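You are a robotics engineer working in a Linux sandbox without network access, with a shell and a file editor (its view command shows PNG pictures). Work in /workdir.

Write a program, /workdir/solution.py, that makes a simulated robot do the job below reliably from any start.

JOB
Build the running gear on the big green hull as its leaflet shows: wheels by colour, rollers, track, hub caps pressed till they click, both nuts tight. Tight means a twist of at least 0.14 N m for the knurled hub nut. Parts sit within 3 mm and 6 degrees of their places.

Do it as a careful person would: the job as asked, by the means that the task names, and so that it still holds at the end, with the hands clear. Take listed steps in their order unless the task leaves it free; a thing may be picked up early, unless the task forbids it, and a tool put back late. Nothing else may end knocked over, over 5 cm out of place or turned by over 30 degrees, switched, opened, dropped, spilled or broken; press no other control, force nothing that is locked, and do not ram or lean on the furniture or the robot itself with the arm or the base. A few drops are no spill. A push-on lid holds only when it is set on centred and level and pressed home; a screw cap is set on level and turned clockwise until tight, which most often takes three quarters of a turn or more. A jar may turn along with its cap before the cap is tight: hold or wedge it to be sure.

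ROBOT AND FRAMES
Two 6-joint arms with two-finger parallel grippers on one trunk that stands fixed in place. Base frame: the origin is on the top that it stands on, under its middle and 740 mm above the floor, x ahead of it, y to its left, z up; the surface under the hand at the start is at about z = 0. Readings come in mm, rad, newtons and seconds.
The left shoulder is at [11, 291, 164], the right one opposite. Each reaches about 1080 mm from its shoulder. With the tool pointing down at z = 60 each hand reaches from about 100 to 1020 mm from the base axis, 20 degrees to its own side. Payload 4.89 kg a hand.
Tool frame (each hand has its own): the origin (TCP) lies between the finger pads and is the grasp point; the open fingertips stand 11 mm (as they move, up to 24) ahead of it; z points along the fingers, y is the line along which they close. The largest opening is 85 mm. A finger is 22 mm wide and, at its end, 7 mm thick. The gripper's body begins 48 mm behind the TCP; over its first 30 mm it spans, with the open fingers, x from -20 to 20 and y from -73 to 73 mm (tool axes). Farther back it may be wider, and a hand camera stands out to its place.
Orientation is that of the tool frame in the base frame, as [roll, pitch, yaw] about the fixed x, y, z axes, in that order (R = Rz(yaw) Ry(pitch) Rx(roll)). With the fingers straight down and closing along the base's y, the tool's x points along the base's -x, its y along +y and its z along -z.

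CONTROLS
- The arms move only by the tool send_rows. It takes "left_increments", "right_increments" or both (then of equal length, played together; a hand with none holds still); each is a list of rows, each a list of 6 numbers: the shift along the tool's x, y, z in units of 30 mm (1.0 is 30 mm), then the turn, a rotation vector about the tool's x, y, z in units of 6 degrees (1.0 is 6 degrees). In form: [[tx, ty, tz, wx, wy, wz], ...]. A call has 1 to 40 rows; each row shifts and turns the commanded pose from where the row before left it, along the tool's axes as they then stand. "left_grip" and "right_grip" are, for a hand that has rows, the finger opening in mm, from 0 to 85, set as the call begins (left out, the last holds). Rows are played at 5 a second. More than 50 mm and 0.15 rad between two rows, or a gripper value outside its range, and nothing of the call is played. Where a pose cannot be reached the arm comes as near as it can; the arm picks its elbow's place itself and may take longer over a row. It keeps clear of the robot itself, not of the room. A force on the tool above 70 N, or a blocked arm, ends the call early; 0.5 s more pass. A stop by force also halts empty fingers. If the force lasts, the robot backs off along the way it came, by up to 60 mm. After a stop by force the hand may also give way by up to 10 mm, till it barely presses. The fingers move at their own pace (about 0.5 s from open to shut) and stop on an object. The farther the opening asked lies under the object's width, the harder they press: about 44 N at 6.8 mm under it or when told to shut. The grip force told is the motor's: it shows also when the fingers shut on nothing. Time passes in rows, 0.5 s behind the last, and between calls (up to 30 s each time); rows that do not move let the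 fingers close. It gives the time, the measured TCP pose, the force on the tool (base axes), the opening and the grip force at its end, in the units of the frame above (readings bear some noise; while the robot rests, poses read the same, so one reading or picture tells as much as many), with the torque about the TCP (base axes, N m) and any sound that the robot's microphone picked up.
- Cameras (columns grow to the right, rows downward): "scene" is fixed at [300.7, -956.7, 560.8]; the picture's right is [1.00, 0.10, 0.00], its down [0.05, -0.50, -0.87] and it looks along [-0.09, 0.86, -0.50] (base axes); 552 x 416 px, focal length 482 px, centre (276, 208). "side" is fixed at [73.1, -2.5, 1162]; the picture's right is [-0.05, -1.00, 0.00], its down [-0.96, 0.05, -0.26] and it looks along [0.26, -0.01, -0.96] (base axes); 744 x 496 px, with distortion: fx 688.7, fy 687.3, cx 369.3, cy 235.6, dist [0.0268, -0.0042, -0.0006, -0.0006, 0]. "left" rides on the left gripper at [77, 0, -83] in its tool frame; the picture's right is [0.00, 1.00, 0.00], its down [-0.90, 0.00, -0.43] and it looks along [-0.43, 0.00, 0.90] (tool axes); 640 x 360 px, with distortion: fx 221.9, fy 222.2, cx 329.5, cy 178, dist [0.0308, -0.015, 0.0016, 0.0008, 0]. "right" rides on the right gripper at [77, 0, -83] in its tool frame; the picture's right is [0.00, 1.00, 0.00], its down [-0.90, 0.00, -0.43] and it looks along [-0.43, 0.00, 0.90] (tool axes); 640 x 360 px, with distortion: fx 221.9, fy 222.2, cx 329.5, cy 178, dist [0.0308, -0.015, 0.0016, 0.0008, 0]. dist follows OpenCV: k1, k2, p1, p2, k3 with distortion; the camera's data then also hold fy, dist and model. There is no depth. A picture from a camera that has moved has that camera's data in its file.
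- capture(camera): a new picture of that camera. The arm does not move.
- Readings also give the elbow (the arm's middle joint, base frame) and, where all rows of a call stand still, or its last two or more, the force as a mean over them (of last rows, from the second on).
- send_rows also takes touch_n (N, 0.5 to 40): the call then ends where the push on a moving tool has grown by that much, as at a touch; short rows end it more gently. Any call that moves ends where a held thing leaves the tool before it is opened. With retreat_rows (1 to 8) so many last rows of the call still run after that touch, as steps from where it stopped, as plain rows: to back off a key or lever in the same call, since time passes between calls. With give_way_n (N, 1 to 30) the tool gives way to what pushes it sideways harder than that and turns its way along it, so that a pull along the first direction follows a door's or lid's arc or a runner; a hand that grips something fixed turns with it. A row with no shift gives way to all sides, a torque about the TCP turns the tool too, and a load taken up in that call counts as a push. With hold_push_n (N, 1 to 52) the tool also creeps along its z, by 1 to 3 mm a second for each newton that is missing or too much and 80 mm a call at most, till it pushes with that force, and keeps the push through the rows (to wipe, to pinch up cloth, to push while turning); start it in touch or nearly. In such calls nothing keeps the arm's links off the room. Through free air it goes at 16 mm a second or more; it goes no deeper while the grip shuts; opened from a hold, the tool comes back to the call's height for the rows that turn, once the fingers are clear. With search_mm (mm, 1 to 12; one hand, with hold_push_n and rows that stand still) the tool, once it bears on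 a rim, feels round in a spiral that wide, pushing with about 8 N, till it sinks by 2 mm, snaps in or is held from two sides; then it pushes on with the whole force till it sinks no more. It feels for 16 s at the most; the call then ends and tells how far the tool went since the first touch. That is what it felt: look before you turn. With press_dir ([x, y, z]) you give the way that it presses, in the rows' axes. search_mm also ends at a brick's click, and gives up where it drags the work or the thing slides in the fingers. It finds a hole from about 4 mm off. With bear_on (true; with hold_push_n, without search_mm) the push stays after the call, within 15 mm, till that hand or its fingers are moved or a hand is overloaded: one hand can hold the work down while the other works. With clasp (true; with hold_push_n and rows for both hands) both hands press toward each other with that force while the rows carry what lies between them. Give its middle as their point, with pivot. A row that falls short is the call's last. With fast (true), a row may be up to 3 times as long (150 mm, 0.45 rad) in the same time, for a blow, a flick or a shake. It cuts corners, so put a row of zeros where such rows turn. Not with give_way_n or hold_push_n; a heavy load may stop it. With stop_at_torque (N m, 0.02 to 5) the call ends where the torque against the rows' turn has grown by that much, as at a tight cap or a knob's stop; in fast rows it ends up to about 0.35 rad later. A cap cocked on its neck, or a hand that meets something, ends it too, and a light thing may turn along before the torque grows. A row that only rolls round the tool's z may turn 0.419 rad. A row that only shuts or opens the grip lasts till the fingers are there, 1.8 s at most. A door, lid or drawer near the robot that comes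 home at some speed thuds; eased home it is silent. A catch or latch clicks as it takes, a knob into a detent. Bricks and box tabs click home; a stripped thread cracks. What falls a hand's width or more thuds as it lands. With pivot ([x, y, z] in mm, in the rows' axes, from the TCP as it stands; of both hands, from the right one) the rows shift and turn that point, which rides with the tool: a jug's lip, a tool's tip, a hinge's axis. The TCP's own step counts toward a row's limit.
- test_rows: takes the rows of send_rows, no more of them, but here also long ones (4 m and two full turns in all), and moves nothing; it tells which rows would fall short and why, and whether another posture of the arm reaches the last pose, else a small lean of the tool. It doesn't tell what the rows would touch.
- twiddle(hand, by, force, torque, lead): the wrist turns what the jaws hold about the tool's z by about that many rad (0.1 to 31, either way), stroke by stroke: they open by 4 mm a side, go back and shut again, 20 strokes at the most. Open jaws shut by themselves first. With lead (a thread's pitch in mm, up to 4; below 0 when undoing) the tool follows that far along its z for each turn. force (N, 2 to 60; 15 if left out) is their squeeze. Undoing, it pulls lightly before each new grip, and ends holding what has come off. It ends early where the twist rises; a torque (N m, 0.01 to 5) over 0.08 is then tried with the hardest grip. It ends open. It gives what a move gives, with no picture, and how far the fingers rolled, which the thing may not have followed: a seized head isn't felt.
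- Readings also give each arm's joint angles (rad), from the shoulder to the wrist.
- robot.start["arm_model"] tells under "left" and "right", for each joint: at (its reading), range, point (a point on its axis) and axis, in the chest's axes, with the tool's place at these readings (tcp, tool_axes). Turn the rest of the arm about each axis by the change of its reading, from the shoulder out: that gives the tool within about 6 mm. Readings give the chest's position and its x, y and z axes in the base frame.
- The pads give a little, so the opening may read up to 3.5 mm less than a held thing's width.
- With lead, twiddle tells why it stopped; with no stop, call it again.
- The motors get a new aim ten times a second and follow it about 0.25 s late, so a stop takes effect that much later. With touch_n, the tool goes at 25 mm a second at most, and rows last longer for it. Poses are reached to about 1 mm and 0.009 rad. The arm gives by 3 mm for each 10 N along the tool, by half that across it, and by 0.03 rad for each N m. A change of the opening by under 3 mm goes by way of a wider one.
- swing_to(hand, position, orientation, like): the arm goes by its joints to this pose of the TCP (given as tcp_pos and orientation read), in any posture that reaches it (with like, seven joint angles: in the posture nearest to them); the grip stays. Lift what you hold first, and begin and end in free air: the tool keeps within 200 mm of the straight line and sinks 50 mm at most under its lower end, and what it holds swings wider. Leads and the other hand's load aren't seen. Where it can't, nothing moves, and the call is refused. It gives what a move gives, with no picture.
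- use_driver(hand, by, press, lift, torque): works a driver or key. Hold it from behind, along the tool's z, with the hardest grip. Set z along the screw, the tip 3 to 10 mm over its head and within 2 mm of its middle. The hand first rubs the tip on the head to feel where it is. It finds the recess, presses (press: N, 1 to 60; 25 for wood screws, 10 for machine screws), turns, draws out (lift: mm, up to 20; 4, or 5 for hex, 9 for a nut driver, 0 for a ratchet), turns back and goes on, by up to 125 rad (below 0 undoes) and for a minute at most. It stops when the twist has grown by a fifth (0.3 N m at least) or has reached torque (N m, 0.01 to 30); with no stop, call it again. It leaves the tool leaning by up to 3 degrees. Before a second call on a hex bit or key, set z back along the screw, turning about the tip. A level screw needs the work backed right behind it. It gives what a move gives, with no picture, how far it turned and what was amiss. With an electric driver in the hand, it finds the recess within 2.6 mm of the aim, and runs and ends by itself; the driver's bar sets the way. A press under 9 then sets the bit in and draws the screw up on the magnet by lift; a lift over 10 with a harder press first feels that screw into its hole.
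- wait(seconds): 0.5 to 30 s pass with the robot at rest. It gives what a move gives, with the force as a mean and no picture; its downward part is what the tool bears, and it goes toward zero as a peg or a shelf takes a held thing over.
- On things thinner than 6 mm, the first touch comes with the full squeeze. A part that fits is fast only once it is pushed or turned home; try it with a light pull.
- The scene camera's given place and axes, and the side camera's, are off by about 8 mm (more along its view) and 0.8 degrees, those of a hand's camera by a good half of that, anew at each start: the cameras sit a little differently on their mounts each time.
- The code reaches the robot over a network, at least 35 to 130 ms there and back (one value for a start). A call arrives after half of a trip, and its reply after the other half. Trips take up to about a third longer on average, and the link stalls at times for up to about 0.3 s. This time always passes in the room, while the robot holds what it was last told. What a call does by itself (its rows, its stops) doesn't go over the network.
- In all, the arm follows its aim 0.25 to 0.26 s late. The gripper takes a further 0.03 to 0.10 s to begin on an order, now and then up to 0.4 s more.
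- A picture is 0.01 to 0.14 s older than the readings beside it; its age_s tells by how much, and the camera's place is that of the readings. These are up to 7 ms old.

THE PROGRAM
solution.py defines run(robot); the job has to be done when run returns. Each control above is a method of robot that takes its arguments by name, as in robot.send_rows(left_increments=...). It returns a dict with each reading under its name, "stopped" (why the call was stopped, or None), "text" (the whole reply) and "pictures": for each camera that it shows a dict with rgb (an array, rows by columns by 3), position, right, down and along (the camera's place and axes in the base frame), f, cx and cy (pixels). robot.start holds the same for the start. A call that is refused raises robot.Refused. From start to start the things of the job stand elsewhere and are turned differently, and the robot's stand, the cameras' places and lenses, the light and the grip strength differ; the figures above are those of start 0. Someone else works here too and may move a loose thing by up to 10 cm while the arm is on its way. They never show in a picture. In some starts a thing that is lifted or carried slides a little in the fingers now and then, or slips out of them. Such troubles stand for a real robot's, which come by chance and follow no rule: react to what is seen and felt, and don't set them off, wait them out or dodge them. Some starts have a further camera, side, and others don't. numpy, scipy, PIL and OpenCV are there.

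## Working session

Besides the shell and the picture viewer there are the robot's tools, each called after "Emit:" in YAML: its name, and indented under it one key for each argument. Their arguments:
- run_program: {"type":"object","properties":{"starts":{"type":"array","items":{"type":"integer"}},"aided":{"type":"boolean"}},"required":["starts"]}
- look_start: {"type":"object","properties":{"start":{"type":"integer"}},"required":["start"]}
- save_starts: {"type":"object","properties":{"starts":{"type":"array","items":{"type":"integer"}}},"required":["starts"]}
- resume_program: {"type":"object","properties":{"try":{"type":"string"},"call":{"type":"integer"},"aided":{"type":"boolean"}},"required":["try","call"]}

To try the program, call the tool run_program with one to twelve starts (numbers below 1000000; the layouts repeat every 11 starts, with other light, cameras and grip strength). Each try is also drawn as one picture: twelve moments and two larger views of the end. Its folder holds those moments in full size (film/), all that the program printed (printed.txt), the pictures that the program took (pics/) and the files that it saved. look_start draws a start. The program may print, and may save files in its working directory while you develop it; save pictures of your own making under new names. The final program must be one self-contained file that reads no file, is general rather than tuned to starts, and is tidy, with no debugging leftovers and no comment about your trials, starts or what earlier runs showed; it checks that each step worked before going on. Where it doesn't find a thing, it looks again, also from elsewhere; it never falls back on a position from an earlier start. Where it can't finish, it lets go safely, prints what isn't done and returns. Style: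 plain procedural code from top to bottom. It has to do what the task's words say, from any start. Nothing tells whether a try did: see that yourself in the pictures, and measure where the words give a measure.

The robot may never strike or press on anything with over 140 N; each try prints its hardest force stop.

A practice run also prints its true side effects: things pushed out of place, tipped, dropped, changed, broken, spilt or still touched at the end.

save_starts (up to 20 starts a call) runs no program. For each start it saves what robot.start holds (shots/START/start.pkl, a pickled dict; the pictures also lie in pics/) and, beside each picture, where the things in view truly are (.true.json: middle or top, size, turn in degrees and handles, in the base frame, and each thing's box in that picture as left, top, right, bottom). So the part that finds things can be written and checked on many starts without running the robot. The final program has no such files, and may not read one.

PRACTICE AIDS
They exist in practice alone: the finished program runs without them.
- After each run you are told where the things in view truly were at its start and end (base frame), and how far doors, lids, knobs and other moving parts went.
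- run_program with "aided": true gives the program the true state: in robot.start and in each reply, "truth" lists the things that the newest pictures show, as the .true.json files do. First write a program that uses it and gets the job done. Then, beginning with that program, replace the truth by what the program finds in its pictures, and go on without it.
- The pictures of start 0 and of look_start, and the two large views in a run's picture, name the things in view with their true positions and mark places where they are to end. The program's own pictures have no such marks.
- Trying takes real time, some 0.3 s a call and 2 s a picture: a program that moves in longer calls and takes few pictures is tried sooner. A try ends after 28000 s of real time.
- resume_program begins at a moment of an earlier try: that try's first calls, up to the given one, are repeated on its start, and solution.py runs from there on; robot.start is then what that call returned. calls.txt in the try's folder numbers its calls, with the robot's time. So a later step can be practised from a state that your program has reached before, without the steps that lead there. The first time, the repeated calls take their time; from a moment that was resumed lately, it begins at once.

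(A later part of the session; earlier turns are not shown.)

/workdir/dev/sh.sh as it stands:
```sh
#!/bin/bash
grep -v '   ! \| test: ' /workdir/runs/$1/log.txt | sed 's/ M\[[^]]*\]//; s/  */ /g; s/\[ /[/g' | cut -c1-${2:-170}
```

```bash
cd /workdir; for s in 22 23 30 27; do echo == $s; dev/sh.sh 013_start$s 150 | sed -n '/kind=nut/,$p' | grep -v ' set F\| shut F' | head -32; done
```

```text
== 22
c503 t789 17 plan F[-0.2, 0.2, 0.1] g24.2 kind=nut at=[518.4 -443.9] ch=[0. 0. 0. 0. -0.] room=13.05 len=60 hand=r 
>>> Trying again: the nut slipped out of the fingers.
c514 t805 17 trouble F[-0.8, -0.1, -0.6] g0.0 thud, thud
c517 t806 17 plan F[-0.2, -0.3, 0.1] g45.3 kind=nut at=[510.2 -343.4] ch=[-120. 30. 0. 0. -0.] room=11.20 len=60 hand=r 
c537 t844 17 nut put F[0.5, 0.4, 0.4] g24.1 foot=0.00 at=[282.7 -275.4 0. ] 
c539 t846 17 plan F[0.6, -0.1, -0.3] g32.3 kind=nut at=[282.7 -275.4] ch=[0. 0. 0. 0. -0.] room=13.05 len=60 hand=r 
c556 t871 17 nut over F[0.8, 0.2, -0.7] g24.0 dhull=[0.8 0.5 -0.1] share=0.68 dheld=[1.3 -0. 0.5 0. -0.2 -0. ] met=0.71 
c559 t875 17 nut touch F[-0.3, 0.5, -1.0] g24.0 foot=180.51 
c560 t879 17 nut turned F[-2.3, 1.2, 5.6] g24.0 foot=179.61 
c561 t880 17 nut pull F[-0.4, 0.2, -6.2] g24.0 foot=180.61 
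c568 t950 17 twiddle F[0.8, -0.1, -0.9] g35.8 z=-3.03 text=None 
c569 t1022 17 twiddle F[0.6, 0.3, 0.3] g35.8 z=-6.03 text=the twist at the wrist rose to the torque asked for 
c569 t1022 17 done F[0.6, 0.3, 0.3] g35.8 miss=[1. -0.8 -0.1 -71.7 1.5 0.4] 
c571 t1025 18 left F[0.4, -0.6, 0.0] g43.7 
>>> Trying again: there is no room to grip the nut.
c575 t1028 18 trouble F[-0.4, 0.2, -0.1] g85.2 
>>> Trying again: there is no room to grip the nut.
c578 t1059 18 trouble F[0.9, -0.4, -0.5] g45.3 
>>> Trying again: there is no room to grip the nut.
c581 t1090 18 trouble F[-0.5, 0.2, 0.1] g45.3 
>>> SKIP nut
>>> Not fitted: roller, nut.
hull [382.8 -115.1 -0. ] bench [382.6 -115.4 0. ]
real 2553 cpu 378 {'test_rows': 158, 'send_rows': 1037, 'capture': 285, 'twiddle': 358}
== 23
c512 t686 18 plan F[0.1, 0.1, 0.5] g24.0 kind=nut at=[462.9 -779.7] ch=[0. 0. 0. 0. -0.] room=13.05 len=60 hand=r 
c529 t706 18 nut over F[-1.0, 0.3, -1.0] g24.1 dhull=[0.5 -0.7 -0.2] share=0.54 dheld=[0.4 0.1 0.4 -0. -0.1 0. ] met=0.76 
c535 t714 18 nut touch F[0.4, 1.1, -0.1] g24.1 foot=178.03 
c536 t718 18 nut turned F[-0.5, 0.2, 4.4] g24.1 foot=177.53 
c537 t719 18 nut pull F[0.5, -1.9, -7.2] g24.1 foot=178.43 
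c541 t785 18 twiddle F[-0.5, -1.2, 0.1] g35.7 z=-3.33 text=None 
c542 t848 18 twiddle F[0.7, 0.2, -0.7] g36.6 z=-6.83 text=the twist at the wrist rose to the torque asked for 
c542 t848 18 done F[0.7, 0.2, -0.7] g36.6 miss=[-0.1 1.6 -1.7 -181.9 -0.1 1.3] 
c544 t851 19 left F[0.1, -0.3, -0.7] g44.7 
c545 t851 19 plan F[0.1, -0.3, -0.7] g44.7 kind=nut at=[507.6 -665.2] ch=[31. -21. 3. -0. -0.] room=1.54 len=132 hand=r 
>>> Trying again: the hand met something on its way to the nut.
c552 t885 19 trouble F[-0.6, -0.4, -0.2] g34.8 
>>> Trying again: there is no room to grip the nut.
c556 t889 19 trouble F[0.2, -0.2, 0.0] g44.8 
>>> Trying again: there is no room to grip the nut.
c559 t908 19 trouble F[-0.2, -0.3, -0.1] g44.8 
>>> SKIP nut
>>> Not fitted: nut.
hull [382. -516.3 -0.1] bench [382.3 -515. 0. ]
real 2191 cpu 167 {'test_rows': 112, 'send_rows': 964, 'capture': 193, 'twiddle': 465}
== 30
c490 t630 18 plan F[0.3, 0.1, 0.0] g24.0 kind=nut at=[500.9 -764.2] ch=[-180. 0. 0. 0. -0.] room=10.16 len=96 hand=r 
c504 t659 18 nut over F[0.4, 0.1, 0.5] g24.0 dhull=[-0.8 0. -0. ] share=0.57 dheld=[-0.3 -0. 0.4 -0. -0.2 0. ] met=0.85 
c510 t667 18 nut touch F[0.1, 0.2, 0.0] g24.0 foot=178.02 
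c511 t670 18 nut turned F[-1.5, -3.1, 3.6] g24.0 foot=177.32 
c512 t672 18 nut pull F[-1.1, -2.4, -8.6] g24.0 foot=178.62 
>>> Trying again: the nut slipped out of the fingers.
c513 t673 18 trouble F[-0.1, 0.6, 0.5] g0.0 
c517 t675 18 plan F[-0.1, -0.6, 0.0] g45.2 kind=nut at=[412.5 -841.7] ch=[0. 0. 0. 0. -0.] room=13.05 len=60 hand=r 
c533 t697 18 nut over F[0.4, 0.7, 0.0] g24.2 dhull=[-0.5 -0.5 -0.2] share=0.59 dheld=[-0.1 -0. 0.3 -0. -0.1 0. ] met=0.93 
c539 t704 18 nut touch F[0.0, 0.1, 0.4] g24.2 foot=188.45 
c540 t707 18 nut turned F[-1.0, 0.4, 3.4] g24.2 foot=187.95 
c541 t709 18 nut pull F[0.4, 0.5, -0.7] g24.2 foot=191.95 
c545 t716 18 nut over F[1.2, 0.3, -0.9] g24.2 dhull=[-0.2 0.1 -0.1] share=0.62 dheld=[-0.2 0.1 0.2 0. -0. 0. ] met=0.95 
c551 t723 18 nut touch F[-0.1, -0.6, 0.6] g24.2 foot=187.73 
c552 t727 18 nut turned F[0.0, -0.7, 3.2] g24.2 foot=187.33 
c553 t728 18 nut pull F[0.7, 0.0, -0.9] g24.2 foot=190.33 
c557 t736 18 nut over F[0.8, -0.3, -0.7] g24.2 dhull=[0.1 0.1 0.1] share=0.60 dheld=[-0.1 -0. 0.1 -0. -0. 0. ] met=0.96 
c563 t742 18 nut touch F[0.3, -0.6, -0.9] g24.2 foot=187.13 
c564 t746 18 nut turned F[-0.4, -0.4, 4.1] g24.2 foot=186.83 
c565 t747 18 nut pull F[-0.1, -0.2, -0.5] g24.2 foot=189.53 
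>>> Trying again: the nut did not go on.
c566 t748 18 nut trouble F[0.0, 0.8, -0.5] g24.2 
c571 t759 18 nut put F[0.4, 0.6, 0.1] g24.2 foot=-1.27 at=[283.2 -275. 0. ] 
c573 t762 18 plan F[0.6, 0.1, 1.8] g32.8 kind=nut at=[283.2 -275. ] ch=[0. 0. 0. 0. -0.] room=13.05 len=60 hand=r 
c589 t784 18 nut over F[-0.1, -0.7, -0.8] g24.2 dhull=[0.1 -0. -0.1] share=0.62 dheld=[0.6 -0.1 0.4 0. -0.1 0. ] met=0.89 
c595 t792 18 nut touch F[-0.5, -0.9, 0.5] g24.2 foot=187.12 
c596 t795 18 nut turned F[-0.6, -0.4, 2.9] g24.2 foot=186.62 
c597 t796 18 nut pull F[-0.6, -0.4, -0.1] g24.2 foot=189.92 
c601 t804 18 nut over F[0.0, 0.0, -0.6] g24.2 dhull=[-0.3 0. 0. ] share=0.62 dheld=[-0.3 0.1 0.3 -0. -0.1 0. ] met=0.91 
c603 t806 18 nut touch F[-0.6, -0.2, 0.1] g24.2 foot=186.22 
c604 t810 18 nut turned F[0.2, -0.2, 3.5] g24.2 foot=186.12 
c605 t811 18 nut pull F[0.8, -0.1, -0.2] g24.2 foot=189.22 
== 27
c551 t771 18 plan F[0.6, 0.7, 0.1] g24.0 kind=nut at=[543.6 -394.4] ch=[-60. 0. 0. 0. -0.] room=10.52 len=84 hand=r 
c566 t796 18 nut over F[-0.1, 0.3, 0.8] g24.0 dhull=[-0.2 0.1 -0.1] share=0.67 dheld=[-0.6 0. 0.4 0. -0.1 0. ] met=0.96 
c569 t800 18 nut touch F[0.7, -0.3, 0.8] g24.0 foot=177.88 
c570 t804 18 nut turned F[-1.0, -4.4, 3.5] g24.0 foot=177.48 
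c571 t805 18 nut pull F[0.4, -4.0, -7.7] g24.0 foot=177.98 
c575 t872 18 twiddle F[0.2, -0.3, 0.6] g36.0 z=-1.63 text=None 
c576 t946 18 twiddle F[-1.2, 0.6, 0.5] g37.1 z=-5.13 text=the twist at the wrist rose to the torque asked for 
c576 t946 18 done F[-1.2, 0.6, 0.5] g37.1 miss=[-0.5 -0.2 -0.1 -99.8 1.2 -0.6] 
c578 t949 19 left F[-0.1, 0.9, -0.5] g45.1 
c579 t949 19 plan F[-0.1, 0.9, -0.5] g45.1 kind=nut at=[478.6 -478.8] ch=[0. 0. 0. 0. -0.] room=13.05 len=60 hand=r 
c598 t974 19 nut over F[-0.5, -0.2, -1.7] g23.9 dhull=[0.6 0. 0.2] share=0.77 dheld=[0.2 -0. 0.2 0. 0. -0. ] met=0.92 
c601 t978 19 nut touch F[0.5, -1.0, 0.1] g23.9 foot=178.34 
c602 t981 19 nut turned F[-0.8, -4.0, 2.7] g23.9 foot=177.44 
c603 t983 19 nut pull F[1.1, -3.9, -5.7] g23.9 foot=178.24 
c608 t1052 19 twiddle F[0.2, -0.1, -0.2] g36.0 z=-3.63 text=None 
c609 t1118 19 twiddle F[-0.4, 0.1, 0.1] g36.7 z=-6.33 text=the twist at the wrist rose to the torque asked for 
c609 t1118 19 done F[-0.4, 0.1, 0.1] g36.7 miss=[-0.9 -0.3 -0.9 -216. 0.9 -0.5] 
c611 t1121 20 left F[-0.1, 0.7, 0.2] g44.6 
>>> The running gear is built.
hull [382.9 -114.2 0.2] bench [383. -115. -0.]
real 2810 cpu 132 {'test_rows': 127, 'send_rows': 1058, 'capture': 164, 'twiddle': 1016}
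```

```bash
cd /workdir && for s in 24 26; do echo == $s; dev/sh.sh 013_start$s 140 | sed -n '/kind=nut/,$p' | grep -v ' set F\| shut F\| over F' | head -42; done; grep -h -A1 'nut turned' runs/013*/log.txt | grep -o 'F\[[^]]*\]\|foot=[0-9.]*' | paste - - - - | awk '{print}' | sed 's/foot=//g' | cut -c1-90 | head -50
```

```text
== 24
c570 t825 18 plan F[0.2, -0.2, -0.6] g23.9 kind=nut at=[378.4 -354.3] ch=[0. 0. 0. 0. -0.] room=13.05 len=60 hand=r 
c591 t854 18 nut touch F[-0.6, 0.3, -2.8] g23.6 foot=177.84 
c592 t858 18 nut turned F[0.6, 3.2, 3.0] g24.0 foot=177.14 
c593 t859 18 nut pull F[0.6, -1.7, -6.8] g24.0 foot=178.54 
c603 t879 18 nut touch F[1.5, 2.5, -0.4] g24.0 foot=185.27 
c604 t883 18 nut turned F[0.8, 2.0, 2.4] g24.0 foot=185.47 
c605 t884 18 nut pull F[1.8, -1.6, -8.2] g24.0 foot=186.17 
c612 t965 18 twiddle F[-0.2, -0.2, 0.5] g35.5 z=7.87 text=None 
c613 t1027 18 twiddle F[0.7, 0.6, 0.7] g36.2 z=7.97 text=None 
c614 t1073 18 twiddle F[-0.9, 0.1, 0.3] g37.0 z=8.47 text=the twist at the wrist rose to the torque asked for 
c615 t1083 18 twiddle F[0.4, -0.1, 0.8] g35.8 z=8.77 text=the twist at the wrist rose to the torque asked for 
>>> Trying again: the nut did not go on.
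c616 t1084 18 trouble F[-0.1, -0.9, 0.7] g35.8 
c619 t1085 18 plan F[0.9, 0.2, -0.5] g44.8 kind=nut at=[538.8 -407.4] ch=[0. 0. 0. 0. -0.] room=13.05 len=60 hand=r 
c645 t1129 18 nut touch F[0.8, 0.7, 1.4] g24.2 foot=184.78 
c646 t1132 18 nut turned F[-0.1, -3.8, 3.0] g23.7 foot=185.78 
c647 t1134 18 nut pull F[0.7, -3.4, -2.5] g23.7 foot=188.98 
>>> Trying again: the green hull was not found.
c663 t1166 18 nut trouble F[0.2, 0.1, -0.1] g23.7 
c670 t1178 18 nut put F[0.1, 1.3, 1.2] g23.7 foot=-2.72 at=[282.7 -125. 0. ] 
c672 t1180 18 plan F[0.6, 0.3, 0.3] g32.0 kind=nut at=[282.7 -125. ] ch=[0. 0. 0. 0. -0.] room=13.05 len=60 hand=r 
>>> Trying again: the green hull was not found.
c705 t1233 18 nut trouble F[0.6, -0.3, -0.7] g23.6 
>>> SKIP nut
c713 t1245 18 nut put F[0.3, 0.0, -0.2] g23.6 foot=-0.69 at=[282.7 -125. 0. ] 
c715 t1248 18 plan F[0.3, -0.2, 0.3] g31.6 kind=nut at=[282.7 -125. ] ch=[0. 0. 0. 0. -0.] room=13.05 len=60 hand=r 
c740 t1280 18 nut touch F[-0.9, 0.3, -0.3] g24.0 foot=178.66 
c741 t1284 18 nut turned F[-0.2, 0.1, -0.2] g24.0 foot=176.96 
c742 t1285 18 nut pull F[-0.2, 0.4, -0.3] g24.0 foot=182.46 
c752 t1302 18 nut touch F[0.7, -0.5, -0.2] g24.0 foot=180.98 
c753 t1306 18 nut turned F[-1.0, -0.7, 3.5] g24.0 foot=181.38 
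c754 t1307 18 nut pull F[0.0, 0.8, -0.5] g24.0 foot=184.78 
c760 t1318 18 nut touch F[0.4, -0.1, 0.7] g24.0 foot=180.92 
c761 t1322 18 nut turned F[-0.3, 0.5, 4.7] g24.0 foot=181.52 
c762 t1323 18 nut pull F[0.5, 0.1, -0.5] g24.0 foot=184.32 
>>> Trying again: the nut did not go on.
c763 t1324 18 nut trouble F[-0.3, 0.0, -0.5] g24.0 
c767 t1336 18 nut put F[0.4, 0.4, -0.7] g23.5 foot=0.32 at=[282.7 -225. 0. ] 
c769 t1338 18 plan F[0.6, 0.1, 0.2] g32.1 kind=nut at=[282.7 -225. ] ch=[0. 0. 0. 0. -0.] room=13.05 len=60 hand=r 
c793 t1373 18 nut touch F[0.9, 0.0, 1.2] g24.1 foot=180.74 
c794 t1376 18 nut turned F[-1.6, 0.7, 3.6] g24.1 foot=181.04 
c795 t1378 18 nut pull F[-1.1, 0.4, -0.9] g24.1 foot=183.44 
== 26
c599 t878 17 plan F[0.5, -0.1, 0.8] g45.4 kind=nut at=[457.6 -522.2] ch=[0. 0. 0. 0. -0.] room=13.05 len=60 hand=r 
c624 t914 17 nut touch F[-1.2, 0.7, 1.1] g24.0 foot=177.82 
c625 t918 17 nut turned F[-1.8, 3.6, 2.9] g24.0 foot=177.32 
c626 t919 17 nut pull F[0.2, -0.7, -7.3] g24.0 foot=178.62 
c636 t939 17 nut touch F[1.9, -0.2, 1.1] g24.0 foot=184.70 
c637 t943 17 nut turned F[1.4, 4.7, 4.4] g24.0 foot=184.80 
c638 t944 17 nut pull F[-0.2, -0.3, -7.1] g24.0 foot=185.20 
c645 t1015 17 twiddle F[0.5, -1.0, 0.3] g35.7 z=8.07 text=None 
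c646 t1064 17 twiddle F[-0.4, -0.8, -1.1] g0.2 z=5.67 text=the grip shut on nothing 
c647 t1066 17 twiddle F[0.4, -0.1, -1.3] g0.2 z=5.67 text=the jaws are shut, and hold nothing 
c648 t1068 17 twiddle F[0.6, -0.2, 0.2] g0.2 z=5.67 text=the jaws are shut, and hold nothing 
>>> Trying again: the nut did not go on.
c649 t1069 17 trouble F[-0.3, -0.4, 0.5] g0.2 
c652 t1070 17 plan F[-0.4, 0.6, -0.3] g44.9 kind=nut at=[560.9 -493.6] ch=[40. -10. 0. 0. -0.] room=11.38 len=72 hand=r 
c665 t1092 17 nut put F[1.3, 0.6, 0.2] g23.4 foot=-0.20 at=[282.7 -575. 0. ] 
c667 t1095 17 plan F[0.7, 0.6, 0.5] g31.4 kind=nut at=[282.7 -575. ] ch=[0. 0. 0. 0. -0.] room=13.05 len=60 hand=r 
c684 t1119 17 nut touch F[-0.8, -0.4, -0.5] g23.9 foot=184.98 
c685 t1123 17 nut turned F[-1.1, 1.0, 3.2] g23.9 foot=184.38 
c686 t1124 17 nut pull F[-0.6, 0.0, -0.6] g23.9 foot=187.68 
c696 t1140 17 nut touch F[-0.5, -0.5, 0.3] g23.9 foot=184.31 
c697 t1143 17 nut turned F[1.5, 0.6, 3.9] g23.9 foot=183.91 
c698 t1144 17 nut pull F[0.4, 0.3, -0.6] g23.9 foot=186.81 
c704 t1155 17 nut touch F[-0.1, 0.2, -0.4] g23.9 foot=184.02 
c705 t1158 17 nut turned F[-0.2, -0.1, 3.2] g23.9 foot=183.62 
c706 t1160 17 nut pull F[0.6, -0.1, -1.0] g23.9 foot=186.52 
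>>> Trying again: the nut did not go on.
c707 t1161 17 nut trouble F[-0.9, 0.6, 0.3] g23.9 
c711 t1172 17 nut put F[0.4, -0.2, 0.3] g23.9 foot=-0.98 at=[282.8 -35. 0. ] 
c713 t1174 17 plan F[0.2, -0.7, 0.4] g31.5 kind=nut at=[282.8 -35. ] ch=[0. 0. 0. 0. -0.] room=13.05 len=60 hand=r 
c730 t1200 17 nut touch F[-0.1, 0.6, -0.1] g24.0 foot=184.01 
c731 t1204 17 nut turned F[-0.2, -0.6, 3.3] g24.0 foot=183.61 
c732 t1205 17 nut pull F[-0.1, 0.1, 0.0] g24.0 foot=186.51 
c742 t1220 17 nut touch F[-0.6, -0.3, 0.5] g24.0 foot=183.20 
c743 t1224 17 nut turned F[2.1, 0.1, 6.1] g24.0 foot=183.00 
c744 t1225 17 nut pull F[-0.7, -0.1, -0.8] g24.0 foot=185.70 
c750 t1236 17 nut touch F[0.0, 0.1, 0.8] g24.0 foot=182.66 
c751 t1239 17 nut turned F[0.5, 0.1, 3.9] g24.0 foot=182.46 
c752 t1241 17 nut pull F[-0.1, -0.1, -0.5] g24.0 foot=185.76 
>>> Trying again: the nut did not go on.
c753 t1242 17 nut trouble F[0.4, 0.6, 0.0] g24.0 
>>> SKIP nut
c757 t1252 17 nut put F[0.3, 0.3, -0.2] g24.0 foot=-0.94 at=[282.8 -35. 0. ] 
F[-2.3, 1.2, 5.6]	179.61	F[-0.4, 0.2, -6.2]	180.61
F[-0.5, 0.2, 4.4]	177.53	F[0.5, -1.9, -7.2]	178.43
F[0.6, 3.2, 3.0]	177.14	F[0.6, -1.7, -6.8]	178.54
F[0.8, 2.0, 2.4]	185.47	F[1.8, -1.6, -8.2]	186.17
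F[-0.1, -3.8, 3.0]	185.78	F[0.7, -3.4, -2.5]	188.98
F[-0.2, 0.1, -0.2]	176.96	F[-0.2, 0.4, -0.3]	182.46
F[-1.0, -0.7, 3.5]	181.38	F[0.0, 0.8, -0.5]	184.78
F[-0.3, 0.5, 4.7]	181.52	F[0.5, 0.1, -0.5]	184.32
F[-1.6, 0.7, 3.6]	181.04	F[-1.1, 0.4, -0.9]	183.44
F[-0.7, 0.1, 3.4]	180.42	F[-0.2, -0.3, 0.6]	183.42
F[-1.4, 0.4, 2.0]	180.39	F[0.9, -0.9, -0.3]	183.59
F[-1.3, 2.8, 2.4]	180.40	F[-0.4, 0.9, 0.2]	183.30
F[-1.1, -0.2, 3.6]	180.38	F[-0.5, 0.0, 0.5]	183.58
F[-0.9, 0.4, 4.0]	180.14	F[0.4, -0.9, -0.7]	183.54
F[-3.2, 1.9, 3.3]	177.27	F[0.5, 0.9, -5.7]	178.17
F[2.8, 3.6, 3.2]	177.13	F[2.3, 2.9, -6.5]	177.43
F[-1.8, 3.6, 2.9]	177.32	F[1.4, 4.7, 4.4]	184.80
F[-1.1, 1.0, 3.2]	184.38	F[1.5, 0.6, 3.9]	183.91
F[-0.2, -0.1, 3.2]	183.62	F[-0.2, -0.6, 3.3]	183.61
F[2.1, 0.1, 6.1]	183.00	F[0.5, 0.1, 3.9]	182.46
F[-0.8, -0.1, 2.9]	177.51	F[-1.0, -4.4, 3.5]	177.48
F[0.4, -4.0, -7.7]	177.98	F[-0.8, -4.0, 2.7]	177.44
F[1.1, -3.9, -5.7]	178.24	F[-1.7, -0.5, 5.1]	178.17
F[0.3, -1.1, -6.2]	178.67	F[1.0, -6.4, 2.7]	177.47
F[0.8, -3.8, -5.3]	178.47	F[-0.7, -1.7, 4.3]	177.58
F[-0.2, 1.9, -5.7]	177.98	F[-1.5, -2.7, 4.3]	177.48
F[-0.4, -0.7, -7.9]	178.48	F[-1.5, -3.1, 3.6]	177.32
F[-1.1, -2.4, -8.6]	178.62	F[-1.0, 0.4, 3.4]	187.95
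F[0.4, 0.5, -0.7]	191.95	F[0.0, -0.7, 3.2]	187.33
F[0.7, 0.0, -0.9]	190.33	F[-0.4, -0.4, 4.1]	186.83
F[-0.1, -0.2, -0.5]	189.53	F[-0.6, -0.4, 2.9]	186.62
F[-0.6, -0.4, -0.1]	189.92	F[0.2, -0.2, 3.5]	186.12
F[0.8, -0.1, -0.2]	189.22	F[-1.1, 0.4, 3.1]	185.45
F[-0.7, -0.7, -0.1]	188.25	F[3.8, -1.2, 3.0]	177.41
F[2.1, -0.7, -6.9]	178.21	F[-1.2, 0.3, 3.4]	177.49
F[-0.8, -1.4, -7.1]	178.09	F[-2.4, -3.6, 6.3]	177.37
F[0.0, -3.7, -4.7]	178.07	F[-1.5, -3.4, 3.4]	177.61
F[1.0, -2.1, -7.5]	177.61	F[0.6, -4.4, 2.8]	177.53
F[-0.4, -0.7, -5.8]	178.53		
```

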